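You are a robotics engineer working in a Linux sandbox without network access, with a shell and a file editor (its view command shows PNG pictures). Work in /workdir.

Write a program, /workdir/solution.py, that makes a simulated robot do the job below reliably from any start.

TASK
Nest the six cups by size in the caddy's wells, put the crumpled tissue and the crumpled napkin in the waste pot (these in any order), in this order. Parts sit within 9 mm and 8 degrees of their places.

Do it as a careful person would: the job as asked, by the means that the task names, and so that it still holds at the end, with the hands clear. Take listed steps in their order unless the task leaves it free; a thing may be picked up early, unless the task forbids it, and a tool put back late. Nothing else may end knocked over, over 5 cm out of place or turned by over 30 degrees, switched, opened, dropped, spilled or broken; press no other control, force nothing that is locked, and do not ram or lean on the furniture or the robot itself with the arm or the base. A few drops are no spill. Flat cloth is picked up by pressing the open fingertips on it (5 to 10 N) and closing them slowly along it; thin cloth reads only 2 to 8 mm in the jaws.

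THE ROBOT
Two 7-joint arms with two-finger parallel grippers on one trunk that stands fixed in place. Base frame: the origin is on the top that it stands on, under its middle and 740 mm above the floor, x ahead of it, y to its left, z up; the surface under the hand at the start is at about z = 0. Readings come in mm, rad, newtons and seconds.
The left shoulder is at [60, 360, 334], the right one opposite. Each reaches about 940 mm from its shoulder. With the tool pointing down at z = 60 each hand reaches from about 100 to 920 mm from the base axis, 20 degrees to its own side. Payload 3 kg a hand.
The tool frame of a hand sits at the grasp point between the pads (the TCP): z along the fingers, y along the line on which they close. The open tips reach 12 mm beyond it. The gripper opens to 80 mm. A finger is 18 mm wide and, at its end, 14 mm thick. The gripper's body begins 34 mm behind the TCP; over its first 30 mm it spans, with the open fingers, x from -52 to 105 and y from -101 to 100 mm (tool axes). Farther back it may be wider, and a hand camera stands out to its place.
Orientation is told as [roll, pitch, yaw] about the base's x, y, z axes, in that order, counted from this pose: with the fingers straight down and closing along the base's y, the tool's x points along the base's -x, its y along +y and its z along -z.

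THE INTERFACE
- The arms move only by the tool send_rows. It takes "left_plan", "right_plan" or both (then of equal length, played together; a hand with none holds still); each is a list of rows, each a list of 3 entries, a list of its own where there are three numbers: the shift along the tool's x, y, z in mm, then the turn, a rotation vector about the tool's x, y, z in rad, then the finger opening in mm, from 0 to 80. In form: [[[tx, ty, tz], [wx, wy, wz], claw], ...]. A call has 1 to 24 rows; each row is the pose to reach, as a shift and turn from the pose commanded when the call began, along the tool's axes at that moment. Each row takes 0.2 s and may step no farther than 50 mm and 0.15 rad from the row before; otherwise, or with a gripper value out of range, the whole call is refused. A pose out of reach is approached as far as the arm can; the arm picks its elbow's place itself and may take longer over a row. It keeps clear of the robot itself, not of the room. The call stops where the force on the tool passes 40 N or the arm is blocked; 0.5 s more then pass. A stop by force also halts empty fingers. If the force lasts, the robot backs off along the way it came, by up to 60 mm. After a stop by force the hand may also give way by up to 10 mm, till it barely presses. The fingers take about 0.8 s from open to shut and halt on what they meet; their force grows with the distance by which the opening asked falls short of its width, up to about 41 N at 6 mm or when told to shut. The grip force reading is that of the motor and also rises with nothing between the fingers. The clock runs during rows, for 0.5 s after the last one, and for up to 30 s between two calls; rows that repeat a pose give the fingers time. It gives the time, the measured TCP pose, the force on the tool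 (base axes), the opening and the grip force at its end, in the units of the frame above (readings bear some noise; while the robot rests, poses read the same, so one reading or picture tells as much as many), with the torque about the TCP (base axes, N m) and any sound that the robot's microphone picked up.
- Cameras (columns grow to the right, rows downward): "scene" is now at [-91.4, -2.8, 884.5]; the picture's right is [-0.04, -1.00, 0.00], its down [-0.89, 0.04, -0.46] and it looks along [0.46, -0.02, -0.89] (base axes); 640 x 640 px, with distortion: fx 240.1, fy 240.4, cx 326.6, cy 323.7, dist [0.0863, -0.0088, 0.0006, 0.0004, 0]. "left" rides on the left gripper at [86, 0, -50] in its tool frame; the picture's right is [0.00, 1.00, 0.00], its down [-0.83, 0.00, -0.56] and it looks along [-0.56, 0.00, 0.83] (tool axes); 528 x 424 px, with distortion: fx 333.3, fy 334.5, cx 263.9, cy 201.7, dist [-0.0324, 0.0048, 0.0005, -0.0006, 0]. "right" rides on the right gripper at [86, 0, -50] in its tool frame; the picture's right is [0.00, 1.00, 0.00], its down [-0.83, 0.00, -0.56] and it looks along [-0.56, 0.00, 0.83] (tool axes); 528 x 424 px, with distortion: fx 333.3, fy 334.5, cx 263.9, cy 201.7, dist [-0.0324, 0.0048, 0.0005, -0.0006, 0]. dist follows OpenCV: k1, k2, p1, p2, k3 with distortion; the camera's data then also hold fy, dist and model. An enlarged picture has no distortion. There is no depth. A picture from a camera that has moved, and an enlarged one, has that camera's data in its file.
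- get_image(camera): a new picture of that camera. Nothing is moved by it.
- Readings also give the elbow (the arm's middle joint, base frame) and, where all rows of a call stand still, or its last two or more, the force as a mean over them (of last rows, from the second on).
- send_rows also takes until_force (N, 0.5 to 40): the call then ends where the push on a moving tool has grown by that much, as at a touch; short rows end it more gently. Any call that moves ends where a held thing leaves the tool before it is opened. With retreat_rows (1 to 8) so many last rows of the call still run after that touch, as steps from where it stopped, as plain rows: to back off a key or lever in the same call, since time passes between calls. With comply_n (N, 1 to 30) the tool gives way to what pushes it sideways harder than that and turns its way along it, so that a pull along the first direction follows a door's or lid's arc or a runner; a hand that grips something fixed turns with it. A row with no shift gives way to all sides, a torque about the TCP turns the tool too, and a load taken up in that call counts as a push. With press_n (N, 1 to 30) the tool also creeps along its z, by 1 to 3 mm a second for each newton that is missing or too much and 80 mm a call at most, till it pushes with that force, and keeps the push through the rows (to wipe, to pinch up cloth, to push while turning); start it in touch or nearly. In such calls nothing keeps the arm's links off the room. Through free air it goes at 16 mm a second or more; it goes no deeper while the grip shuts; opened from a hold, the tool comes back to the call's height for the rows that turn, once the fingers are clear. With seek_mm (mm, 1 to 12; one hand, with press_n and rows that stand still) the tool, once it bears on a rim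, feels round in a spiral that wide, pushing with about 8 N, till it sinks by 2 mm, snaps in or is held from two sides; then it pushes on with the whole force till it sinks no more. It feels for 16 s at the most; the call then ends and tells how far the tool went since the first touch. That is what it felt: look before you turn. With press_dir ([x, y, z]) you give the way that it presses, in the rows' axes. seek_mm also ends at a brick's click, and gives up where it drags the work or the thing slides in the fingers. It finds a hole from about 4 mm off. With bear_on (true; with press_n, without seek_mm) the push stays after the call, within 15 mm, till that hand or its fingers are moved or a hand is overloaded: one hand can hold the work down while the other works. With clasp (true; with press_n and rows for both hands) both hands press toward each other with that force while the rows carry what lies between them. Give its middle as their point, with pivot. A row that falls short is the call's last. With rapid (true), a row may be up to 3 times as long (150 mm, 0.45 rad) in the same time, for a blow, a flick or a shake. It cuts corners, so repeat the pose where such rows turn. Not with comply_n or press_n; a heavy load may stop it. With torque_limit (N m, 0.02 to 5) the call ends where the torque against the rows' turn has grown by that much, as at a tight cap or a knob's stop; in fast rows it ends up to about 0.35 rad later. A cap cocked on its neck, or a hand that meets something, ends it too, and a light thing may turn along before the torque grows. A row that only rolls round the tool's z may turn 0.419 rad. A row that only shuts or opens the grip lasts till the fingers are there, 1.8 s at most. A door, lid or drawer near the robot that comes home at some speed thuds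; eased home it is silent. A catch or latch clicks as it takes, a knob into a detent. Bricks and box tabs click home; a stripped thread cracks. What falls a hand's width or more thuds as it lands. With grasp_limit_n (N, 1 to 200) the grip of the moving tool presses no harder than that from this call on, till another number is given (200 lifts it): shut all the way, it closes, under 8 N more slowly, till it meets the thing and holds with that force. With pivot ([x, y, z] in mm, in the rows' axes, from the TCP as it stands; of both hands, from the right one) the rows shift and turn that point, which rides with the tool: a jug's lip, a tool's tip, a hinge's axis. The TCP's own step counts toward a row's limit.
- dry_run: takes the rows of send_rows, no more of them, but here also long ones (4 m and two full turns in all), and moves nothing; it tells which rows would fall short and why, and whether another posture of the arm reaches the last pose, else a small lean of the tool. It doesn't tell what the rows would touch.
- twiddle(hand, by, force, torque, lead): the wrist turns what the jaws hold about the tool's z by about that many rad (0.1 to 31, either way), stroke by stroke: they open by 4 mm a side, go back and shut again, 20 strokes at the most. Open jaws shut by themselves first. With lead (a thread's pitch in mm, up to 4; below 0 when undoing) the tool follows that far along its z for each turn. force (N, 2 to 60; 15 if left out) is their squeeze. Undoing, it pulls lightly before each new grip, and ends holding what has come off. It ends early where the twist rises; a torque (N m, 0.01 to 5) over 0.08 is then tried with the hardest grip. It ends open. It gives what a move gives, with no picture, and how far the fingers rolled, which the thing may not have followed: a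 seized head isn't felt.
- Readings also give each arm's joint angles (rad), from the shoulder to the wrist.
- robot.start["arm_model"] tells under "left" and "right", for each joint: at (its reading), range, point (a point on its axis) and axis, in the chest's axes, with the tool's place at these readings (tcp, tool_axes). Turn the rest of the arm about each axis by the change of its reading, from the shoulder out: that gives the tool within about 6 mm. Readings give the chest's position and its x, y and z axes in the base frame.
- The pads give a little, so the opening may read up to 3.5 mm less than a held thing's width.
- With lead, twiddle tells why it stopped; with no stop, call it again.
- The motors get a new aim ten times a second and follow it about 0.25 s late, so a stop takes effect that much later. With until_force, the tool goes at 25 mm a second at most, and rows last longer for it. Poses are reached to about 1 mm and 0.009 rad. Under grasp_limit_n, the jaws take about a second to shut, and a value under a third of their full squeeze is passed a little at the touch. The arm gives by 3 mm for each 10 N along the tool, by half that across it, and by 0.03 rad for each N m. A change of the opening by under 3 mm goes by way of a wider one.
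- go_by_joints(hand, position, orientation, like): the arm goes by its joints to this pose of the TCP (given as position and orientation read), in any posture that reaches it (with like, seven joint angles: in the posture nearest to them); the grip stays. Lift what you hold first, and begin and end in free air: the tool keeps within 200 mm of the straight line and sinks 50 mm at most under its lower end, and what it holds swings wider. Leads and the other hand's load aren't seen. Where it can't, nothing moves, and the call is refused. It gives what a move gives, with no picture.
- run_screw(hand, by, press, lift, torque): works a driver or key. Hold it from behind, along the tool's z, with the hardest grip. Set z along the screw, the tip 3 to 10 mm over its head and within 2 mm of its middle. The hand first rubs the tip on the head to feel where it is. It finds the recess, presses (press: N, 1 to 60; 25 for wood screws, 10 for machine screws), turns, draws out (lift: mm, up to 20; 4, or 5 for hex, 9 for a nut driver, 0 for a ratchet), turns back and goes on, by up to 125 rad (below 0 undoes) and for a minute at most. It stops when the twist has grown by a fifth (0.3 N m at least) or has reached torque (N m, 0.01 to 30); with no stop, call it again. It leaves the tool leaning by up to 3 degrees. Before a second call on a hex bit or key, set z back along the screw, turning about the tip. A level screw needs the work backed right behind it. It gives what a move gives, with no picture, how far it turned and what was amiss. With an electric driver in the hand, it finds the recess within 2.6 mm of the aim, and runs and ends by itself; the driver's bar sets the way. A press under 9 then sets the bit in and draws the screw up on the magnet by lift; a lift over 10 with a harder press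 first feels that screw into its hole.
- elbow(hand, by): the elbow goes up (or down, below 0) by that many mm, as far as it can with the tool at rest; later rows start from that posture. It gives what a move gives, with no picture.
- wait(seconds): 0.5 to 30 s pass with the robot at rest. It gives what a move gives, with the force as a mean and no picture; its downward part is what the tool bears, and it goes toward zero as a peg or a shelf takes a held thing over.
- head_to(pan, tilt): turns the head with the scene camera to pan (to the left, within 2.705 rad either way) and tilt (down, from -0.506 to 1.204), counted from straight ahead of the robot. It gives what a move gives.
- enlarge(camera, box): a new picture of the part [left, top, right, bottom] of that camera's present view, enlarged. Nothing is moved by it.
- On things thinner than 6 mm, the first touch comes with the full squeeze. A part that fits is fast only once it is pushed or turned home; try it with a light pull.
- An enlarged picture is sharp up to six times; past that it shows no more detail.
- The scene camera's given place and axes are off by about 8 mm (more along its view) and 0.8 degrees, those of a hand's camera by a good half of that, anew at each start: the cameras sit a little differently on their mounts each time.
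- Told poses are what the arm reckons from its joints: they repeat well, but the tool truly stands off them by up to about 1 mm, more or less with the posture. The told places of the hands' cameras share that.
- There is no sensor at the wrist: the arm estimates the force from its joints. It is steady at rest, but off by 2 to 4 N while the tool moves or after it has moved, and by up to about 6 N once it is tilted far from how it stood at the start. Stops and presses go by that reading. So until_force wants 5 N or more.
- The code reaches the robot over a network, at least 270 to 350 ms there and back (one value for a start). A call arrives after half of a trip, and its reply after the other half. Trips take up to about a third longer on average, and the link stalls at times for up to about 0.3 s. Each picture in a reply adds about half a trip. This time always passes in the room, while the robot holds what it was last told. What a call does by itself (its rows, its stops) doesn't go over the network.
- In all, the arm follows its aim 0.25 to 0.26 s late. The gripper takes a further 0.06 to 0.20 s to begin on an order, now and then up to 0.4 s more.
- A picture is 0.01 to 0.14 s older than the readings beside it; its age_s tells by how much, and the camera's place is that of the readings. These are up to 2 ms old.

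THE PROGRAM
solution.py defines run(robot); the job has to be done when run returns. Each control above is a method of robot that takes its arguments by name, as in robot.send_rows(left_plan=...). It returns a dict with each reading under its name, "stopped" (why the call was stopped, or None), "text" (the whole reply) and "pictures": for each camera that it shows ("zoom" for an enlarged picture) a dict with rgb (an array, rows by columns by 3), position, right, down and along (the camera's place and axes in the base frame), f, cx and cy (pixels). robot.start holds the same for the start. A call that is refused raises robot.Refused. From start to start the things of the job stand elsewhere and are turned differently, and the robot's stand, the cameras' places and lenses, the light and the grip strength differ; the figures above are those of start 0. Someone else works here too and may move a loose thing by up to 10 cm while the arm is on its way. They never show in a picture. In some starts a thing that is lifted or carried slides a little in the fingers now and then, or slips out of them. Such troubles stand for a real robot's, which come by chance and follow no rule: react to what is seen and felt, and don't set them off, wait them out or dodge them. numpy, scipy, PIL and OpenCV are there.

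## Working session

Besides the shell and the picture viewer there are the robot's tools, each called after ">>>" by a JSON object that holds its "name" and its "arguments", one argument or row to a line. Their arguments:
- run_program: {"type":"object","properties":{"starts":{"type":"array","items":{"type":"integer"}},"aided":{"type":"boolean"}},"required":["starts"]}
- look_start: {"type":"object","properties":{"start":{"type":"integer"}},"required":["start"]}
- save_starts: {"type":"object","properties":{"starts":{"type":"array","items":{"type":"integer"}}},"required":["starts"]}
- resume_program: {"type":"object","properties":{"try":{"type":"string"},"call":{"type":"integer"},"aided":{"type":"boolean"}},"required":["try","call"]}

Start 0 reads:
time_s: 0.0
left_position: [569.1, 325.5, 283.8]
left_orientation: [0.0, 0.0, 0.0]
left_force: [0.0, 0.0, 0.0]
left_moment: [0.0, 0.0, 0.0]
left_finger_gap: 80.1
left_finger_force: 0.1
left_joint angles: [0.023, -0.054, 0.045, 2.265, 0.003, 0.932, 0.066]
left_elbow: [125.0, 354.9, 654.1]
right_position: [540.0, -156.1, 330.5]
right_orientation: [-0.001, 0.0, 0.0]
right_force: [0.0, 0.0, 0.0]
right_moment: [0.0, 0.0, 0.0]
right_finger_gap: 80.1
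right_finger_force: 0.1
right_joint angles: [0.3, -0.075, 0.099, 2.162, 0.009, 1.054, 0.394]
right_elbow: [112.9, -335.1, 654.8]
chest position: [-0.2, -0.2, 334.0]
chest axes: [[1.0, 0.0004, 0.0], [-0.0004, 1.0, 0.0], [0.0, 0.0, 1.0]]
head pan, tilt: [-0.04, 1.089]
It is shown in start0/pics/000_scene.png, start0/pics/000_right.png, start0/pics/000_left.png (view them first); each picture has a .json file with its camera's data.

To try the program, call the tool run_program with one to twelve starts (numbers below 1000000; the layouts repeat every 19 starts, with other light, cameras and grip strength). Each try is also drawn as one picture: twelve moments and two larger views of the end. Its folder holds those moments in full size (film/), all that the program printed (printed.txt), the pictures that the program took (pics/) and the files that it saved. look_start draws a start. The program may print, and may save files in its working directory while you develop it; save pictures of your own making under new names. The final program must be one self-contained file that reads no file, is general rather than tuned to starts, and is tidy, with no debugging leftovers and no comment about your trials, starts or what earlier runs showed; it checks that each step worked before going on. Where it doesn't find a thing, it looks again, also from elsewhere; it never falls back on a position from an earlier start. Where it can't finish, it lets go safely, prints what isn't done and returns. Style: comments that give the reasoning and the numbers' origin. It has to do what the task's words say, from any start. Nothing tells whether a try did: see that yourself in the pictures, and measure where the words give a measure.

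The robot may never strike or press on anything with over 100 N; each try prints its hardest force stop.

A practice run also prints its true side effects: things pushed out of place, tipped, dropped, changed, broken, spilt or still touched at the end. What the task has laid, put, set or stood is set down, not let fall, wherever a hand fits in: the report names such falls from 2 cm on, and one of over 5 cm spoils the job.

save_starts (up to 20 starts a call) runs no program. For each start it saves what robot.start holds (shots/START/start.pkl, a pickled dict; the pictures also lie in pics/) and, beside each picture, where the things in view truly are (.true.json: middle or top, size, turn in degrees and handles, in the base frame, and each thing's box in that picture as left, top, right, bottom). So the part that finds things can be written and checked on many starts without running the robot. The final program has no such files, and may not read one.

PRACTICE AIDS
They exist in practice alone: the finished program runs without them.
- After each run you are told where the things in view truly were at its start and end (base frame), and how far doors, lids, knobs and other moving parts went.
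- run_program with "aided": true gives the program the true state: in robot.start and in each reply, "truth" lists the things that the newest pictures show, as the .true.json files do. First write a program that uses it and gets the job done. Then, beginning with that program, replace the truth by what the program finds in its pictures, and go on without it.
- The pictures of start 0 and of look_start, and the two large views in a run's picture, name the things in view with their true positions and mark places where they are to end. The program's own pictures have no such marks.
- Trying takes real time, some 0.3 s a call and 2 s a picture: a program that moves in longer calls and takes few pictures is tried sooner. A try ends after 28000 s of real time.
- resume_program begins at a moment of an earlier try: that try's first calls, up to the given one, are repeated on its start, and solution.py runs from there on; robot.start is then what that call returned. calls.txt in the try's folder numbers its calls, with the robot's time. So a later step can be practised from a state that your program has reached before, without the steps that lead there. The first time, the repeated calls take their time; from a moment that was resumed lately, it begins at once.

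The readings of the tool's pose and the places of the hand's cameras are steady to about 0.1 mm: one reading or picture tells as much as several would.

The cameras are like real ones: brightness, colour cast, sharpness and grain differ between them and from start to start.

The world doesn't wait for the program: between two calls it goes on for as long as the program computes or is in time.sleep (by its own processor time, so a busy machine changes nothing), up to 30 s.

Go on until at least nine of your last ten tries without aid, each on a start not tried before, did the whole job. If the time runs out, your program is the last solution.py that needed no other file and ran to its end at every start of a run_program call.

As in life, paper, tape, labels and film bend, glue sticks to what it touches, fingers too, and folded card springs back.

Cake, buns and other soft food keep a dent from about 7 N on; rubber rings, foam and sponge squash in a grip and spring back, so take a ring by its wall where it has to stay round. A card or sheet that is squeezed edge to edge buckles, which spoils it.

```bash
cd /workdir; ls -laR . | head -50; cat start0/pics/*.json; nproc; free -g; python3 -c "import sys,numpy,scipy,cv2;print(sys.version,numpy.__version__,scipy.__version__,cv2.__version__)"; pip list 2>/dev/null
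```

```text
.:
total 16
drwxr-xr-x  4 agent agent 4096 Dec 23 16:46 .
drwxr-xr-x 22 root  root  4096 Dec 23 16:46 ..
drwxr-xr-x  2 agent agent 4096 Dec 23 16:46 pics
drwxr-xr-x  3 agent agent 4096 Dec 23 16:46 start0

./pics:
total 8
drwxr-xr-x 2 agent agent 4096 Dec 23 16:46 .
drwxr-xr-x 4 agent agent 4096 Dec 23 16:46 ..

./start0:
total 12
drwxr-xr-x 3 agent agent 4096 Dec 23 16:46 .
drwxr-xr-x 4 agent agent 4096 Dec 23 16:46 ..
drwxr-xr-x 2 agent agent 4096 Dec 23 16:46 pics

./start0/pics:
total 952
drwxr-xr-x 2 agent agent   4096 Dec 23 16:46 .
drwxr-xr-x 3 agent agent   4096 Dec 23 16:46 ..
-rw-r--r-- 1 agent agent    271 Jan  1  1970 000_left.json
-rw-r--r-- 1 agent agent 233060 Jan  1  1970 000_left.png
-rw-r--r-- 1 agent agent    269 Jan  1  1970 000_right.json
-rw-r--r-- 1 agent agent 235208 Jan  1  1970 000_right.png
-rw-r--r-- 1 agent agent    272 Jan  1  1970 000_scene.json
-rw-r--r-- 1 agent agent 479585 Jan  1  1970 000_scene.png
{"position": [482.5, 326.1, 334.5], "right": [-0.0016, 1.0, 0.0012], "down": [0.8276, 0.0006, 0.5613], "along": [0.5613, 0.0018, -0.8276], "f": 333.3, "cx": 263.9, "cy": 201.7, "fy": 334.5, "dist": [-0.0324, 0.0048, 0.0005, -0.0006, 0], "model": "radial", "age_s": 0.046}{"position": [454.0, -156.6, 380.9], "right": [-0.0018, 1.0, 0.0011], "down": [0.827, 0.0008, 0.5622], "along": [0.5622, 0.002, -0.827], "f": 333.3, "cx": 263.9, "cy": 201.7, "fy": 334.5, "dist": [-0.0324, 0.0048, 0.0005, -0.0006, 0], "model": "radial", "age_s": 0.031}{"position": [-91.4, -2.8, 884.5], "right": [-0.0396, -0.9992, 0.0], "down": [-0.8859, 0.0351, -0.4625], "along": [0.4622, -0.0183, -0.8866], "f": 240.1, "cx": 326.6, "cy": 323.7, "fy": 240.4, "dist": [0.0863, -0.0088, 0.0006, 0.0004, 0], "model": "radial", "age_s": 0.02}2
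               total        used        free      shared  buff/cache   available
Mem:               3           0           3           0           0           3
Swap:              0           0           0
3.13.15 (main, Aug  5 2026, 12:25:43) [GCC 15.3.0] 2.3.5 1.16.1 4.12.0
```

View /workdir/start0/pics/000_scene.png

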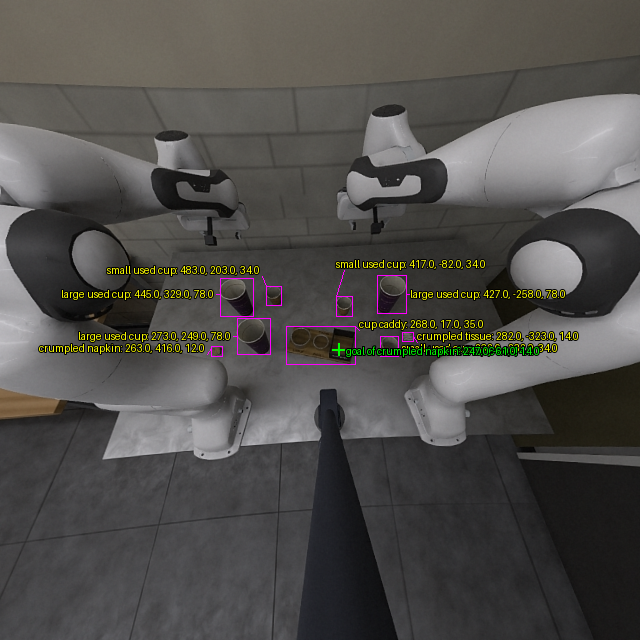

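View /workdir/start0/pics/000_right.png

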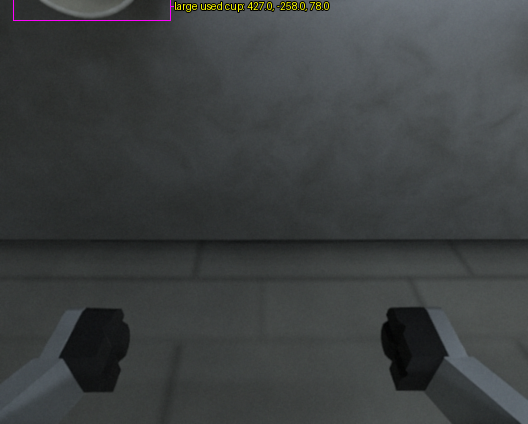

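View /workdir/start0/pics/000_left.png

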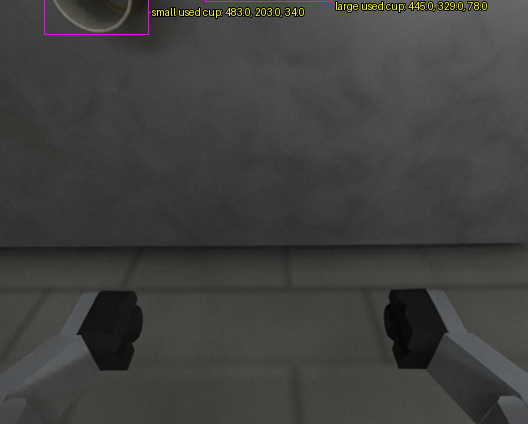

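>>> {"name": "save_starts", "arguments": {
  "starts": [0,1,2,3,4,5,6,7,8,9,10,11,12,13,14,15,16,17,18]
}}

```text
shots/0: start.pkl, pics/000_scene.true.json, pics/000_right.true.json, pics/000_left.true.json
shots/1: start.pkl, pics/000_scene.true.json, pics/000_right.true.json, pics/000_left.true.json
shots/2: start.pkl, pics/000_scene.true.json, pics/000_right.true.json, pics/000_left.true.json
shots/3: start.pkl, pics/000_scene.true.json, pics/000_right.true.json, pics/000_left.true.json
shots/4: start.pkl, pics/000_scene.true.json, pics/000_right.true.json, pics/000_left.true.json
shots/5: start.pkl, pics/000_scene.true.json, pics/000_right.true.json, pics/000_left.true.json
shots/6: start.pkl, pics/000_scene.true.json, pics/000_right.true.json, pics/000_left.true.json
shots/7: start.pkl, pics/000_scene.true.json, pics/000_right.true.json, pics/000_left.true.json
shots/8: start.pkl, pics/000_scene.true.json, pics/000_right.true.json, pics/000_left.true.json
shots/9: start.pkl, pics/000_scene.true.json, pics/000_right.true.json, pics/000_left.true.json
shots/10: start.pkl, pics/000_scene.true.json, pics/000_right.true.json, pics/000_left.true.json
shots/11: start.pkl, pics/000_scene.true.json, pics/000_right.true.json, pics/000_left.true.json
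shots/12: start.pkl, pics/000_scene.true.json, pics/000_right.true.json, pics/000_left.true.json
shots/13: start.pkl, pics/000_scene.true.json, pics/000_right.true.json, pics/000_left.true.json
shots/14: start.pkl, pics/000_scene.true.json, pics/000_right.true.json, pics/000_left.true.json
shots/15: start.pkl, pics/000_scene.true.json, pics/000_right.true.json, pics/000_left.true.json
shots/16: start.pkl, pics/000_scene.true.json, pics/000_right.true.json, pics/000_left.true.json
shots/17: start.pkl, pics/000_scene.true.json, pics/000_right.true.json, pics/000_left.true.json
shots/18: start.pkl, pics/000_scene.true.json, pics/000_right.true.json, pics/000_left.true.json
```

```bash
cd /workdir; ls shots/0 shots/0/pics; cat shots/0/pics/000_scene.true.json; echo; python3 -c "
import pickle
s=pickle.load(open('shots/0/start.pkl','rb'))
for k,v in s.items():
    if k=='pictures':
        for c,p in v.items(): print(c,{a:(b if a!='rgb' else b.shape) for a,b in p.items()})
    else: print(k,repr(v))
"
```

```text
shots/0:
pics
start.pkl

shots/0/pics:
000_left.json
000_left.png
000_left.true.json
000_right.json
000_right.png
000_right.true.json
000_scene.json
000_scene.png
000_scene.true.json
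{"time_s": 0.0, "things": [{"name": "cup caddy", "centre": [268.0, 17.0, 35.0], "size": [250.0, 112.0, 69.0], "yaw": -105.0, "tilt": 0, "foot_top_z": [0.0, 69.0], "box": [286, 326, 355, 364]}, {"name": "small used cup", "centre": [232.0, -232.0, 34.0], "size": [62.0, 59.0, 68.0], "yaw": 120.0, "tilt": 0, "foot_top_z": [0.0, 68.0], "box": [380, 336, 398, 356]}, {"name": "small used cup", "centre": [483.0, 203.0, 34.0], "size": [62.0, 59.0, 68.0], "yaw": -9.0, "tilt": 0, "foot_top_z": [0.0, 68.0], "box": [266, 286, 281, 305]}, {"name": "small used cup", "centre": [417.0, -82.0, 34.0], "size": [62.0, 59.0, 68.0], "yaw": -69.0, "tilt": 0, "foot_top_z": [0.0, 68.0], "box": [336, 296, 352, 316]}, {"name": "large used cup", "centre": [273.0, 249.0, 78.0], "size": [93.0, 93.0, 155.0], "yaw": 168.0, "tilt": 0, "foot_top_z": [0.0, 155.0], "box": [237, 318, 270, 354]}, {"name": "large used cup", "centre": [445.0, 329.0, 78.0], "size": [93.0, 93.0, 155.0], "yaw": 38.0, "tilt": 0, "foot_top_z": [0.0, 155.0], "box": [220, 278, 253, 316]}, {"name": "large used cup", "centre": [427.0, -258.0, 78.0], "size": [93.0, 93.0, 155.0], "yaw": -11.0, "tilt": 0, "foot_top_z": [0.0, 155.0], "box": [377, 275, 406, 313]}, {"name": "crumpled tissue", "centre": [282.0, -323.0, 14.0], "size": [41.0, 35.0, 27.0], "yaw": 74.0, "tilt": 0, "foot_top_z": [0.0, 28.0], "box": [402, 332, 413, 341]}, {"name": "waste pot", "top": [247.0, -61.0, 14.0], "size": [70.0, 90.0], "yaw": -105.0}, {"name": "crumpled napkin", "centre": [263.0, 416.0, 12.0], "size": [39.0, 35.0, 24.0], "yaw": -51.0, "tilt": 0, "foot_top_z": [0.0, 24.0], "box": [211, 346, 222, 356]}]}
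stopped None
text 'time_s: 0.0\nleft_position: [569.1, 325.5, 283.8]\nleft_orientation: [0.0, 0.0, 0.0]\nleft_force: [0.0, 0.0, 0.0]\nleft_moment: [0.0, 0.0, 0.0]\nleft_finger_gap: 80.1\nleft_finger_force: 0.1\nleft_joint angles: [0.023, -0.054, 0.045, 2.265, 0.003, 0.932, 0.066]\nleft_elbow: [125.0, 354.9, 654.1]\nright_position: [540.0, -156.1, 330.5]\nright_orientation: [-0.001, 0.0, 0.0]\nright_force: [0.0, 0.0, 0.0]\nright_moment: [0.0, 0.0, 0.0]\nright_finger_gap: 80.1\nright_finger_force: 0.1\nright_joint angles: [0.3, -0.075, 0.099, 2.162, 0.009, 1.054, 0.394]\nright_elbow: [112.9, -335.1, 654.8]\nchest position: [-0.2, -0.2, 334.0]\nchest axes: [[1.0, 0.0004, 0.0], [-0.0004, 1.0, 0.0], [0.0, 0.0, 1.0]]\nhead pan, tilt: [-0.04, 1.089]'
time_s 0.0
left_position [569.1, 325.5, 283.8]
left_orientation [0.0, 0.0, 0.0]
left_force [0.0, 0.0, 0.0]
left_moment [0.0, 0.0, 0.0]
left_finger_gap 80.1
left_finger_force 0.1
left_joint angles [0.023, -0.054, 0.045, 2.265, 0.003, 0.932, 0.066]
left_elbow [125.0, 354.9, 654.1]
right_position [540.0, -156.1, 330.5]
right_orientation [-0.001, 0.0, 0.0]
right_force [0.0, 0.0, 0.0]
right_moment [0.0, 0.0, 0.0]
right_finger_gap 80.1
right_finger_force 0.1
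right_joint angles [0.3, -0.075, 0.099, 2.162, 0.009, 1.054, 0.394]
right_elbow [112.9, -335.1, 654.8]
chest position [-0.2, -0.2, 334.0]
chest axes [[1.0, 0.0004, 0.0], [-0.0004, 1.0, 0.0], [0.0, 0.0, 1.0]]
head pan, tilt [-0.04, 1.089]
scene {'position': array([-91.4,  -2.8, 884.5]), 'right': array([-0.0396, -0.9992,  0.    ]), 'down': array([-0.8859,  0.0351, -0.4625]), 'along': array([ 0.4622, -0.0183, -0.8866]), 'f': 240.1, 'cx': 326.6, 'cy': 323.7, 'fy': 240.4, 'dist': array([ 0.0863, -0.0088,  0.0006,  0.0004,  0.    ]), 'model': 'radial', 'age_s': 0.02, 'rgb': (640, 640, 3)}
right {'position': array([ 454. , -156.6,  380.9]), 'right': array([-0.0018,  1.    ,  0.0011]), 'down': array([8.270e-01, 8.000e-04, 5.622e-01]), 'along': array([ 0.5622,  0.002 , -0.827 ]), 'f': 333.3, 'cx': 263.9, 'cy': 201.7, 'fy': 334.5, 'dist': array([-0.0324,  0.0048,  0.0005, -0.0006,  0.    ]), 'model': 'radial', 'age_s': 0.031, 'rgb': (424, 528, 3)}
left {'position': array([482.5, 326.1, 334.5]), 'right': array([-0.0016,  1.    ,  0.0012]), 'down': array([8.276e-01, 6.000e-04, 5.613e-01]), 'along': array([ 0.5613,  0.0018, -0.8276]), 'f': 333.3, 'cx': 263.9, 'cy': 201.7, 'fy': 334.5, 'dist': array([-0.0324,  0.0048,  0.0005, -0.0006,  0.    ]), 'model': 'radial', 'age_s': 0.046, 'rgb': (424, 528, 3)}
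arm_model {'left': {'at': [0.02182, -0.05445, 0.04555, 2.26509, 0.00297, 0.93113, 0.0658], 'range': [[-2.86234, 2.86234], [-1.72788, 1.72788], [-2.86234, 2.86234], [0.10472, 3.03687], [-2.86234, 2.86234], [-0.57596, 3.12414], [-3.64774, 2.07694]], 'point': [[60.0, 360.0, 0.0], [60.0, 360.0, 0.0], [42.8, 360.4, 315.6], [125.0, 354.8, 320.0], [481.5, 331.2, 156.9], [481.5, 331.2, 156.9], [569.3, 325.4, 49.9]], 'axis': [[0.0, 0.0, -1.0], [0.0219, 0.9998, 0.0], [0.0544, -0.0012, -0.9985], [0.0674, 0.9977, 0.0025], [-0.8004, 0.0526, 0.5972], [0.0656, 0.9979, 0.0], [0.0004, -0.0001, 1.0]], 'slides': [False, False, False, False, False, False, False], 'tcp': [569.2, 325.4, -50.1], 'tool_axes': [[-1.0, -0.0003, 0.0004], [-0.0003, 1.0, 0.0001], [-0.0004, 0.0001, -1.0]]}, 'right': {'at': [0.30072, -0.07557, 0.09879, 2.16194, 0.00838, 1.05418, 0.39514], 'range': [[-2.86234, 2.86234], [-1.72788, 1.72788], [-2.86234, 2.86234], [0.10472, 3.03687], [-2.86234, 2.86234], [-0.57596, 3.12414], [-3.64774, 2.07694]], 'point': [[60.0, -360.0, 0.0], [60.0, -360.0, 0.0], [37.2, -367.1, 315.1], [113.0, -335.0, 321.3], [458.6, -190.2, 203.6], [458.6, -190.2, 203.6], [539.9, -156.3, 96.7]], 'axis': [[0.0, 0.0, 1.0], [-0.2963, 0.9551, 0.0], [-0.0721, -0.0224, 0.9971], [-0.3888, 0.9213, -0.0074], [0.8028, 0.3348, -0.4934], [-0.3849, 0.9229, -0.0001], [0.0006, 0.0001, -1.0]], 'slides': [False, False, False, False, False, False, False], 'tcp': [539.9, -156.3, -3.3], 'tool_axes': [[-1.0, 0.0, -0.0006], [0.0, 1.0, 0.0001], [0.0006, 0.0001, -1.0]]}}
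```

```bash
cd /workdir; python3 -c "
import json,pickle
for i in range(19):
    t=json.load(open(f'shots/{i}/pics/000_scene.true.json'))['things']
    s=pickle.load(open(f'shots/{i}/start.pkl','rb'))
    print('---',i,s['left_position'],s['left_orientation'],s['right_position'],s['right_orientation'],s['head pan, tilt'],s['pictures']['scene']['position'],s['pictures']['scene']['f'],s['pictures']['left']['f'],s['pictures']['left']['rgb'].shape,s['chest position'])
    for o in t: print('   ',o['name'],o.get('centre',o.get('top')),o['size'],o['yaw'],o.get('tilt'),o.get('foot_top_z'))
"
python3 -c "
from PIL import Image
W=Image.new('RGB',(4*480,5*330))
for i in range(19):
    im=Image.open(f'/workdir/shots/{i}/pics/000_scene.png').crop((160,220,480,440)).resize((480,330),Image.LANCZOS)
    W.paste(im,((i%4)*480,(i//4)*330))
W.save('/workdir/m.png')
"
```

```text
--- 0 [569.1, 325.5, 283.8] [0.0, 0.0, 0.0] [540.0, -156.1, 330.5] [-0.001, 0.0, 0.0] [-0.04, 1.089] [-91.4  -2.8 884.5] 240.1 333.3 (424, 528, 3) [-0.2, -0.2, 334.0]
    cup caddy [268.0, 17.0, 35.0] [250.0, 112.0, 69.0] -105.0 0 [0.0, 69.0]
    small used cup [232.0, -232.0, 34.0] [62.0, 59.0, 68.0] 120.0 0 [0.0, 68.0]
    small used cup [483.0, 203.0, 34.0] [62.0, 59.0, 68.0] -9.0 0 [0.0, 68.0]
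    small used cup [417.0, -82.0, 34.0] [62.0, 59.0, 68.0] -69.0 0 [0.0, 68.0]
    large used cup [273.0, 249.0, 78.0] [93.0, 93.0, 155.0] 168.0 0 [0.0, 155.0]
    large used cup [445.0, 329.0, 78.0] [93.0, 93.0, 155.0] 38.0 0 [0.0, 155.0]
    large used cup [427.0, -258.0, 78.0] [93.0, 93.0, 155.0] -11.0 0 [0.0, 155.0]
    crumpled tissue [282.0, -323.0, 14.0] [41.0, 35.0, 27.0] 74.0 0 [0.0, 28.0]
    waste pot [247.0, -61.0, 14.0] [70.0, 90.0] -105.0 None None
    crumpled napkin [263.0, 416.0, 12.0] [39.0, 35.0, 24.0] -51.0 0 [0.0, 24.0]
--- 1 [647.0, 77.8, 260.8] [0.0, 0.0, 0.0] [457.2, -323.3, 302.3] [0.0, 0.002, 0.0] [-0.035, 1.084] [-91.   -2.4 884.8] 254.1 333.3 (424, 528, 3) [0.1, -0.2, 334.0]
    cup caddy [325.0, -100.0, 35.0] [250.0, 112.0, 69.0] -90.0 0 [0.0, 69.0]
    small used cup [167.0, -220.0, 34.0] [62.0, 59.0, 68.0] 20.0 0 [0.0, 68.0]
    small used cup [591.0, -97.0, 34.0] [62.0, 59.0, 68.0] 71.0 0 [0.0, 68.0]
    small used cup [444.0, -240.0, 34.0] [62.0, 59.0, 68.0] -76.0 0 [0.0, 68.0]
    large used cup [163.0, 124.0, 78.0] [93.0, 93.0, 155.0] -160.0 0 [0.0, 155.0]
    large used cup [533.0, 105.0, 78.0] [93.0, 93.0, 155.0] 142.0 0 [0.0, 155.0]
    large used cup [340.0, -310.0, 78.0] [93.0, 93.0, 155.0] -84.0 0 [0.0, 155.0]
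    crumpled tissue [310.0, -413.0, 14.0] [41.0, 35.0, 27.0] 25.0 0 [0.0, 28.0]
    waste pot [325.0, -181.0, 14.0] [70.0, 90.0] -90.0 None None
    crumpled napkin [298.0, 326.0, 12.0] [39.0, 35.0, 24.0] 133.0 0 [0.0, 24.0]
--- 2 [594.0, 97.4, 350.6] [0.0, 0.0, 0.002] [508.3, -439.9, 245.6] [0.002, -0.004, -0.002] [-0.124, 1.103] [-93.   -8.4 883.6] 303.2 333.3 (424, 528, 3) [-0.1, 0.0, 334.2]
    cup caddy [314.0, -122.0, 35.0] [250.0, 112.0, 69.0] -94.0 0 [0.0, 69.0]
    small used cup [191.0, -242.0, 34.0] [62.0, 59.0, 68.0] -31.0 0 [0.0, 68.0]
    small used cup [532.0, -53.0, 34.0] [62.0, 59.0, 68.0] 80.0 0 [0.0, 68.0]
    small used cup [442.0, -85.0, 34.0] [62.0, 59.0, 68.0] -173.0 0 [0.0, 68.0]
    large used cup [208.0, 155.0, 78.0] [93.0, 93.0, 155.0] 44.0 0 [0.0, 155.0]
    large used cup [475.0, 122.0, 78.0] [93.0, 93.0, 155.0] 106.0 0 [0.0, 155.0]
    large used cup [488.0, -292.0, 78.0] [93.0, 93.0, 155.0] 83.0 0 [0.0, 155.0]
    crumpled tissue [352.0, -359.0, 14.0] [41.0, 35.0, 27.0] -58.0 0 [0.0, 28.0]
    waste pot [308.0, -203.0, 14.0] [70.0, 90.0] -94.0 None None
    crumpled napkin [387.0, 287.0, 12.0] [39.0, 35.0, 24.0] -100.0 0 [0.0, 24.0]
--- 3 [569.3, 118.6, 281.7] [0.0, 0.0, 0.0] [452.3, -385.7, 290.3] [0.0, 0.002, 0.002] [-0.12, 1.107] [-93.1  -8.1 883.4] 248.8 333.3 (424, 528, 3) [0.1, -0.0, 334.1]
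    cup caddy [278.0, -61.0, 35.0] [250.0, 112.0, 69.0] -103.0 0 [0.0, 69.0]
    small used cup [356.0, -318.0, 34.0] [62.0, 59.0, 68.0] 103.0 0 [0.0, 68.0]
    small used cup [419.0, -111.0, 34.0] [62.0, 59.0, 68.0] 69.0 0 [0.0, 68.0]
    small used cup [525.0, -75.0, 34.0] [62.0, 59.0, 68.0] -83.0 0 [0.0, 68.0]
    large used cup [130.0, 159.0, 78.0] [93.0, 93.0, 155.0] -41.0 0 [0.0, 155.0]
    large used cup [473.0, 106.0, 78.0] [93.0, 93.0, 155.0] -110.0 0 [0.0, 155.0]
    large used cup [502.0, -288.0, 78.0] [93.0, 93.0, 155.0] -4.0 0 [0.0, 155.0]
    crumpled tissue [263.0, -433.0, 14.0] [41.0, 35.0, 27.0] 112.0 0 [0.0, 28.0]
    waste pot [260.0, -140.0, 14.0] [70.0, 90.0] -103.0 None None
    crumpled napkin [401.0, 310.0, 12.0] [39.0, 35.0, 24.0] 35.0 0 [0.0, 24.0]
--- 4 [570.0, 158.4, 310.1] [0.0, 0.0, 0.0] [478.0, -314.2, 300.7] [0.0, -0.002, 0.0] [-0.052, 1.124] [-94.1  -3.5 882.2] 289.9 333.3 (424, 528, 3) [0.0, -0.2, 334.1]
    cup caddy [312.0, -26.0, 35.0] [250.0, 112.0, 69.0] -114.0 0 [0.0, 69.0]
    small used cup [111.0, -125.0, 34.0] [62.0, 59.0, 68.0] 1.0 0 [0.0, 68.0]
    small used cup [557.0, -3.0, 34.0] [62.0, 59.0, 68.0] -108.0 0 [0.0, 68.0]
    small used cup [513.0, -135.0, 34.0] [62.0, 59.0, 68.0] 75.0 0 [0.0, 68.0]
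    large used cup [132.0, 98.0, 78.0] [93.0, 93.0, 155.0] 74.0 0 [0.0, 155.0]
    large used cup [502.0, 182.0, 78.0] [93.0, 93.0, 155.0] -177.0 0 [0.0, 155.0]
    large used cup [394.0, -298.0, 78.0] [93.0, 93.0, 155.0] -29.0 0 [0.0, 155.0]
    crumpled tissue [256.0, -205.0, 14.0] [41.0, 35.0, 27.0] -140.0 0 [0.0, 28.0]
    waste pot [279.0, -100.0, 14.0] [70.0, 90.0] -114.0 None None
    crumpled napkin [233.0, 301.0, 12.0] [39.0, 35.0, 24.0] -124.0 0 [0.0, 24.0]
--- 5 [671.5, 115.5, 304.4] [0.0, 0.0, 0.0] [552.6, -311.7, 266.1] [0.0, 0.002, 0.0] [-0.068, 1.131] [-94.7  -4.4 881.8] 296.6 333.3 (424, 528, 3) [0.1, -0.1, 334.1]
    cup caddy [186.0, -82.0, 35.0] [250.0, 112.0, 69.0] -176.0 0 [0.0, 69.0]
    small used cup [110.0, -220.0, 34.0] [62.0, 59.0, 68.0] 123.0 0 [0.0, 68.0]
    small used cup [388.0, -30.0, 34.0] [62.0, 59.0, 68.0] -132.0 0 [0.0, 68.0]
    small used cup [459.0, -134.0, 34.0] [62.0, 59.0, 68.0] 111.0 0 [0.0, 68.0]
    large used cup [294.0, 131.0, 78.0] [93.0, 93.0, 155.0] -64.0 0 [0.0, 155.0]
    large used cup [484.0, 158.0, 78.0] [93.0, 93.0, 155.0] 151.0 0 [0.0, 155.0]
    large used cup [354.0, -257.0, 78.0] [93.0, 93.0, 155.0] 164.0 0 [0.0, 155.0]
    crumpled tissue [210.0, -266.0, 14.0] [41.0, 35.0, 27.0] 164.0 0 [0.0, 28.0]
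    waste pot [105.0, -87.0, 14.0] [70.0, 90.0] -176.0 None None
    crumpled napkin [215.0, 268.0, 12.0] [39.0, 35.0, 24.0] 54.0 0 [0.0, 24.0]
--- 6 [573.6, 276.5, 353.5] [0.0, 0.0, 0.0] [506.1, -217.5, 261.6] [0.0, 0.0, 0.0] [0.016, 1.096] [-91.8   1.1 884.1] 254.4 333.3 (424, 528, 3) [-0.2, -0.1, 334.1]
    cup caddy [321.0, -12.0, 35.0] [250.0, 112.0, 69.0] 64.0 0 [0.0, 69.0]
    small used cup [122.0, -90.0, 34.0] [62.0, 59.0, 68.0] 176.0 0 [0.0, 68.0]
    small used cup [513.0, 49.0, 34.0] [62.0, 59.0, 68.0] -127.0 0 [0.0, 68.0]
    small used cup [486.0, -134.0, 34.0] [62.0, 59.0, 68.0] 34.0 0 [0.0, 68.0]
    large used cup [106.0, 141.0, 78.0] [93.0, 93.0, 155.0] -134.0 0 [0.0, 155.0]
    large used cup [577.0, 172.0, 78.0] [93.0, 93.0, 155.0] 170.0 0 [0.0, 155.0]
    large used cup [332.0, -246.0, 78.0] [93.0, 93.0, 155.0] 146.0 0 [0.0, 155.0]
    crumpled tissue [456.0, -302.0, 14.0] [41.0, 35.0, 27.0] 78.0 0 [0.0, 28.0]
    waste pot [357.0, 61.0, 14.0] [70.0, 90.0] 64.0 None None
    crumpled napkin [314.0, 346.0, 12.0] [39.0, 35.0, 24.0] -117.0 0 [0.0, 24.0]
--- 7 [548.3, 179.0, 307.9] [0.0, 0.0, 0.0] [493.5, -264.2, 257.1] [0.0, 0.0, 0.0] [0.07, 1.035] [-87.4   5.2 888.3] 239.1 333.3 (424, 528, 3) [0.1, -0.1, 334.0]
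    cup caddy [283.0, 4.0, 35.0] [250.0, 112.0, 69.0] -94.0 0 [0.0, 69.0]
    small used cup [164.0, -144.0, 34.0] [62.0, 59.0, 68.0] -69.0 0 [0.0, 68.0]
    small used cup [427.0, -52.0, 34.0] [62.0, 59.0, 68.0] -99.0 0 [0.0, 68.0]
    small used cup [531.0, -14.0, 34.0] [62.0, 59.0, 68.0] -152.0 0 [0.0, 68.0]
    large used cup [198.0, 239.0, 78.0] [93.0, 93.0, 155.0] -61.0 0 [0.0, 155.0]
    large used cup [631.0, 148.0, 78.0] [93.0, 93.0, 155.0] -40.0 0 [0.0, 155.0]
    large used cup [434.0, -255.0, 78.0] [93.0, 93.0, 155.0] -18.0 0 [0.0, 155.0]
    crumpled tissue [287.0, -258.0, 14.0] [41.0, 35.0, 27.0] -148.0 0 [0.0, 28.0]
    waste pot [277.0, -76.0, 14.0] [70.0, 90.0] -94.0 None None
    crumpled napkin [509.0, 236.0, 12.0] [39.0, 35.0, 24.0] 122.0 0 [0.0, 24.0]
--- 8 [509.6, 313.0, 293.4] [-0.002, 0.001, 0.004] [675.6, -145.4, 248.6] [0.0, 0.0, 0.0] [0.208, 1.127] [-95.7  13.5 882. ] 232.7 333.3 (424, 528, 3) [0.0, -0.0, 334.0]
    cup caddy [263.0, 58.0, 35.0] [250.0, 112.0, 69.0] -88.0 0 [0.0, 69.0]
    small used cup [272.0, -239.0, 34.0] [62.0, 59.0, 68.0] -179.0 0 [0.0, 68.0]
    small used cup [413.0, 139.0, 34.0] [62.0, 59.0, 68.0] -71.0 0 [0.0, 68.0]
    small used cup [408.0, -85.0, 34.0] [62.0, 59.0, 68.0] 35.0 0 [0.0, 68.0]
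    large used cup [229.0, 326.0, 78.0] [93.0, 93.0, 155.0] -122.0 0 [0.0, 155.0]
    large used cup [471.0, 274.0, 78.0] [93.0, 93.0, 155.0] -89.0 0 [0.0, 155.0]
    large used cup [392.0, -212.0, 78.0] [93.0, 93.0, 155.0] 92.0 0 [0.0, 155.0]
    crumpled tissue [258.0, -335.0, 14.0] [41.0, 35.0, 27.0] 167.0 0 [0.0, 28.0]
    waste pot [266.0, -23.0, 14.0] [70.0, 90.0] -88.0 None None
    crumpled napkin [360.0, 298.0, 12.0] [39.0, 35.0, 24.0] 112.0 0 [0.0, 24.0]
--- 9 [575.9, 166.4, 266.5] [0.0, 0.0, 0.002] [480.5, -287.1, 299.1] [0.0, 0.0, 0.002] [-0.082, 1.08] [-90.9  -5.7 885.1] 265.4 333.3 (424, 528, 3) [0.0, 0.1, 333.9]
    cup caddy [227.0, -39.0, 35.0] [250.0, 112.0, 69.0] -94.0 0 [0.0, 69.0]
    small used cup [246.0, -251.0, 34.0] [62.0, 59.0, 68.0] 82.0 0 [0.0, 68.0]
    small used cup [599.0, 18.0, 34.0] [62.0, 59.0, 68.0] -10.0 0 [0.0, 68.0]
    small used cup [395.0, -7.0, 34.0] [62.0, 59.0, 68.0] -177.0 0 [0.0, 68.0]
    large used cup [331.0, 190.0, 78.0] [93.0, 93.0, 155.0] 168.0 0 [0.0, 155.0]
    large used cup [516.0, 264.0, 78.0] [93.0, 93.0, 155.0] 152.0 0 [0.0, 155.0]
    large used cup [417.0, -206.0, 78.0] [93.0, 93.0, 155.0] -99.0 0 [0.0, 155.0]
    crumpled tissue [378.0, -348.0, 14.0] [41.0, 35.0, 27.0] 72.0 0 [0.0, 28.0]
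    waste pot [222.0, -119.0, 14.0] [70.0, 90.0] -94.0 None None
    crumpled napkin [366.0, 322.0, 12.0] [39.0, 35.0, 24.0] 118.0 0 [0.0, 24.0]
--- 10 [587.3, 179.0, 318.7] [0.0, 0.0, 0.0] [462.3, -315.8, 312.0] [0.0, 0.0, 0.0] [-0.012, 1.112] [-9.31e+01 -8.00e-01  8.83e+02] 222.0 333.3 (424, 528, 3) [-0.3, -0.1, 334.0]
    cup caddy [366.0, -40.0, 35.0] [250.0, 112.0, 69.0] -87.0 0 [0.0, 69.0]
    small used cup [343.0, -313.0, 34.0] [62.0, 59.0, 68.0] 10.0 0 [0.0, 68.0]
    small used cup [552.0, 0.0, 34.0] [62.0, 59.0, 68.0] 81.0 0 [0.0, 68.0]
    small used cup [542.0, -96.0, 34.0] [62.0, 59.0, 68.0] 168.0 0 [0.0, 68.0]
    large used cup [206.0, 187.0, 78.0] [93.0, 93.0, 155.0] 51.0 0 [0.0, 155.0]
    large used cup [544.0, 176.0, 78.0] [93.0, 93.0, 155.0] -158.0 0 [0.0, 155.0]
    large used cup [471.0, -281.0, 78.0] [93.0, 93.0, 155.0] 58.0 0 [0.0, 155.0]
    crumpled tissue [211.0, -308.0, 14.0] [41.0, 35.0, 27.0] -74.0 0 [0.0, 28.0]
    waste pot [370.0, -121.0, 14.0] [70.0, 90.0] -87.0 None None
    crumpled napkin [405.0, 281.0, 12.0] [39.0, 35.0, 24.0] -145.0 0 [0.0, 24.0]
--- 11 [557.3, 332.2, 329.6] [0.0, 0.0, 0.002] [535.1, -164.2, 270.2] [0.0, 0.0, 0.0] [0.093, 1.058] [-89.2   6.6 886.7] 220.0 333.3 (424, 528, 3) [-0.1, -0.0, 334.1]
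    cup caddy [293.0, 50.0, 35.0] [250.0, 112.0, 69.0] -93.0 0 [0.0, 69.0]
    small used cup [151.0, -154.0, 34.0] [62.0, 59.0, 68.0] 28.0 0 [0.0, 68.0]
    small used cup [477.0, 50.0, 34.0] [62.0, 59.0, 68.0] 132.0 0 [0.0, 68.0]
    small used cup [495.0, -171.0, 34.0] [62.0, 59.0, 68.0] 106.0 0 [0.0, 68.0]
    large used cup [355.0, 306.0, 78.0] [93.0, 93.0, 155.0] -111.0 0 [0.0, 155.0]
    large used cup [579.0, 200.0, 78.0] [93.0, 93.0, 155.0] -122.0 0 [0.0, 155.0]
    large used cup [384.0, -171.0, 78.0] [93.0, 93.0, 155.0] 95.0 0 [0.0, 155.0]
    crumpled tissue [435.0, -353.0, 14.0] [41.0, 35.0, 27.0] 149.0 0 [0.0, 28.0]
    waste pot [289.0, -31.0, 14.0] [70.0, 90.0] -93.0 None None
    crumpled napkin [344.0, 429.0, 12.0] [39.0, 35.0, 24.0] -90.0 0 [0.0, 24.0]
--- 12 [578.4, 283.2, 283.8] [0.0, 0.0, 0.001] [636.8, -280.7, 275.1] [0.0, 0.0, 0.0] [-0.166, 1.201] [-101.1  -10.   877.4] 255.6 333.3 (424, 528, 3) [0.2, -0.1, 333.9]
    cup caddy [260.0, -37.0, 35.0] [250.0, 112.0, 69.0] 42.0 0 [0.0, 69.0]
    small used cup [182.0, -237.0, 34.0] [62.0, 59.0, 68.0] 68.0 0 [0.0, 68.0]
    small used cup [600.0, 14.0, 34.0] [62.0, 59.0, 68.0] 149.0 0 [0.0, 68.0]
    small used cup [478.0, 11.0, 34.0] [62.0, 59.0, 68.0] -113.0 0 [0.0, 68.0]
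    large used cup [195.0, 250.0, 78.0] [93.0, 93.0, 155.0] 151.0 0 [0.0, 155.0]
    large used cup [346.0, 179.0, 78.0] [93.0, 93.0, 155.0] -163.0 0 [0.0, 155.0]
    large used cup [364.0, -316.0, 78.0] [93.0, 93.0, 155.0] 149.0 0 [0.0, 155.0]
    crumpled tissue [232.0, -329.0, 14.0] [41.0, 35.0, 27.0] -153.0 0 [0.0, 28.0]
    waste pot [319.0, 18.0, 14.0] [70.0, 90.0] 42.0 None None
    crumpled napkin [426.0, 335.0, 12.0] [39.0, 35.0, 24.0] -103.0 0 [0.0, 24.0]
--- 13 [604.8, 345.7, 316.9] [0.0, 0.0, 0.0] [605.4, -160.5, 348.4] [0.0, 0.0, 0.0] [0.024, 1.019] [-86.1   1.8 889.5] 235.6 333.3 (424, 528, 3) [0.0, -0.0, 333.9]
    cup caddy [269.0, 72.0, 35.0] [250.0, 112.0, 69.0] -82.0 0 [0.0, 69.0]
    small used cup [296.0, -134.0, 34.0] [62.0, 59.0, 68.0] -157.0 0 [0.0, 68.0]
    small used cup [582.0, 77.0, 34.0] [62.0, 59.0, 68.0] -138.0 0 [0.0, 68.0]
    small used cup [467.0, -5.0, 34.0] [62.0, 59.0, 68.0] -154.0 0 [0.0, 68.0]
    large used cup [217.0, 298.0, 78.0] [93.0, 93.0, 155.0] -127.0 0 [0.0, 155.0]
    large used cup [517.0, 225.0, 78.0] [93.0, 93.0, 155.0] 176.0 0 [0.0, 155.0]
    large used cup [506.0, -152.0, 78.0] [93.0, 93.0, 155.0] -30.0 0 [0.0, 155.0]
    crumpled tissue [302.0, -294.0, 14.0] [41.0, 35.0, 27.0] 112.0 0 [0.0, 28.0]
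    waste pot [280.0, -8.0, 14.0] [70.0, 90.0] -82.0 None None
    crumpled napkin [387.0, 411.0, 12.0] [39.0, 35.0, 24.0] -141.0 0 [0.0, 24.0]
--- 14 [556.7, 57.8, 292.6] [0.0, 0.0, 0.0] [456.6, -391.2, 289.4] [0.0, 0.0, 0.002] [-0.164, 1.093] [-92.5 -11.2 884.4] 247.1 333.3 (424, 528, 3) [0.2, 0.0, 334.0]
    cup caddy [231.0, -133.0, 35.0] [250.0, 112.0, 69.0] -36.0 0 [0.0, 69.0]
    small used cup [224.0, -341.0, 34.0] [62.0, 59.0, 68.0] 109.0 0 [0.0, 68.0]
    small used cup [469.0, -69.0, 34.0] [62.0, 59.0, 68.0] -145.0 0 [0.0, 68.0]
    small used cup [569.0, -144.0, 34.0] [62.0, 59.0, 68.0] 97.0 0 [0.0, 68.0]
    large used cup [329.0, 111.0, 78.0] [93.0, 93.0, 155.0] -176.0 0 [0.0, 155.0]
    large used cup [570.0, 113.0, 78.0] [93.0, 93.0, 155.0] -99.0 0 [0.0, 155.0]
    large used cup [443.0, -308.0, 78.0] [93.0, 93.0, 155.0] 109.0 0 [0.0, 155.0]
    crumpled tissue [437.0, -421.0, 14.0] [41.0, 35.0, 27.0] 63.0 0 [0.0, 28.0]
    waste pot [296.0, -181.0, 14.0] [70.0, 90.0] -36.0 None None
    crumpled napkin [356.0, 299.0, 12.0] [39.0, 35.0, 24.0] -36.0 0 [0.0, 24.0]
--- 15 [566.9, 383.6, 312.5] [0.0, 0.0, 0.0] [615.6, -153.1, 245.5] [0.0, 0.0, 0.0] [0.117, 1.061] [-89.6   8.3 886.5] 288.5 333.3 (424, 528, 3) [0.1, 0.1, 333.9]
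    cup caddy [201.0, 43.0, 35.0] [250.0, 112.0, 69.0] 22.0 0 [0.0, 69.0]
    small used cup [189.0, -162.0, 34.0] [62.0, 59.0, 68.0] -175.0 0 [0.0, 68.0]
    small used cup [531.0, 61.0, 34.0] [62.0, 59.0, 68.0] 26.0 0 [0.0, 68.0]
    small used cup [425.0, -2.0, 34.0] [62.0, 59.0, 68.0] -105.0 0 [0.0, 68.0]
    large used cup [292.0, 288.0, 78.0] [93.0, 93.0, 155.0] -108.0 0 [0.0, 155.0]
    large used cup [511.0, 219.0, 78.0] [93.0, 93.0, 155.0] -83.0 0 [0.0, 155.0]
    large used cup [465.0, -253.0, 78.0] [93.0, 93.0, 155.0] 67.0 0 [0.0, 155.0]
    crumpled tissue [193.0, -263.0, 14.0] [41.0, 35.0, 27.0] 140.0 0 [0.0, 28.0]
    waste pot [276.0, 73.0, 14.0] [70.0, 90.0] 22.0 None None
    crumpled napkin [322.0, 447.0, 12.0] [39.0, 35.0, 24.0] -49.0 0 [0.0, 24.0]
--- 16 [554.6, 76.5, 261.7] [0.0, 0.0, 0.002] [473.0, -354.8, 310.9] [0.0, 0.0, 0.0] [-0.213, 1.201] [-101.7  -12.7  877.4] 227.3 333.3 (424, 528, 3) [-0.1, 0.2, 334.0]
    cup caddy [329.0, -171.0, 35.0] [250.0, 112.0, 69.0] 27.0 0 [0.0, 69.0]
    small used cup [223.0, -368.0, 34.0] [62.0, 59.0, 68.0] -145.0 0 [0.0, 68.0]
    small used cup [549.0, -47.0, 34.0] [62.0, 59.0, 68.0] -104.0 0 [0.0, 68.0]
    small used cup [555.0, -155.0, 34.0] [62.0, 59.0, 68.0] 136.0 0 [0.0, 68.0]
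    large used cup [316.0, 115.0, 78.0] [93.0, 93.0, 155.0] 143.0 0 [0.0, 155.0]
    large used cup [463.0, 85.0, 78.0] [93.0, 93.0, 155.0] -92.0 0 [0.0, 155.0]
    large used cup [464.0, -359.0, 78.0] [93.0, 93.0, 155.0] 18.0 0 [0.0, 155.0]
    crumpled tissue [342.0, -318.0, 14.0] [41.0, 35.0, 27.0] 76.0 0 [0.0, 28.0]
    waste pot [402.0, -135.0, 14.0] [70.0, 90.0] 27.0 None None
    crumpled napkin [278.0, 326.0, 12.0] [39.0, 35.0, 24.0] 128.0 0 [0.0, 24.0]
--- 17 [621.5, 258.5, 251.0] [0.002, 0.0, 0.0] [592.0, -262.2, 311.2] [0.0, 0.0, -0.002] [-0.056, 1.058] [-89.   -3.9 886.8] 232.5 333.3 (424, 528, 3) [0.1, 0.0, 333.9]
    cup caddy [250.0, -13.0, 35.0] [250.0, 112.0, 69.0] -90.0 0 [0.0, 69.0]
    small used cup [264.0, -269.0, 34.0] [62.0, 59.0, 68.0] -131.0 0 [0.0, 68.0]
    small used cup [389.0, 78.0, 34.0] [62.0, 59.0, 68.0] 80.0 0 [0.0, 68.0]
    small used cup [426.0, -93.0, 34.0] [62.0, 59.0, 68.0] -105.0 0 [0.0, 68.0]
    large used cup [143.0, 216.0, 78.0] [93.0, 93.0, 155.0] -38.0 0 [0.0, 155.0]
    large used cup [280.0, 220.0, 78.0] [93.0, 93.0, 155.0] -88.0 0 [0.0, 155.0]
    large used cup [390.0, -243.0, 78.0] [93.0, 93.0, 155.0] 144.0 0 [0.0, 155.0]
    crumpled tissue [404.0, -361.0, 14.0] [41.0, 35.0, 27.0] 156.0 0 [0.0, 28.0]
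    waste pot [250.0, -94.0, 14.0] [70.0, 90.0] -90.0 None None
    crumpled napkin [457.0, 344.0, 12.0] [39.0, 35.0, 24.0] -39.0 0 [0.0, 24.0]
--- 18 [554.5, 79.9, 278.0] [0.0, 0.0, 0.0] [398.1, -360.9, 335.2] [-0.002, 0.0, 0.0] [-0.04, 1.105] [-92.6  -2.7 883.5] 285.1 333.3 (424, 528, 3) [0.0, 0.1, 334.0]
    cup caddy [338.0, -95.0, 35.0] [250.0, 112.0, 69.0] -92.0 0 [0.0, 69.0]
    small used cup [212.0, -207.0, 34.0] [62.0, 59.0, 68.0] 157.0 0 [0.0, 68.0]
    small used cup [475.0, -57.0, 34.0] [62.0, 59.0, 68.0] 112.0 0 [0.0, 68.0]
    small used cup [496.0, -241.0, 34.0] [62.0, 59.0, 68.0] 142.0 0 [0.0, 68.0]
    large used cup [317.0, 146.0, 78.0] [93.0, 93.0, 155.0] -74.0 0 [0.0, 155.0]
    large used cup [631.0, -39.0, 78.0] [93.0, 93.0, 155.0] 22.0 0 [0.0, 155.0]
    large used cup [481.0, -393.0, 78.0] [93.0, 93.0, 155.0] -49.0 0 [0.0, 155.0]
    crumpled tissue [316.0, -350.0, 14.0] [41.0, 35.0, 27.0] 171.0 0 [0.0, 28.0]
    waste pot [336.0, -176.0, 14.0] [70.0, 90.0] -92.0 None None
    crumpled napkin [276.0, 315.0, 12.0] [39.0, 35.0, 24.0] 140.0 0 [0.0, 24.0]
```

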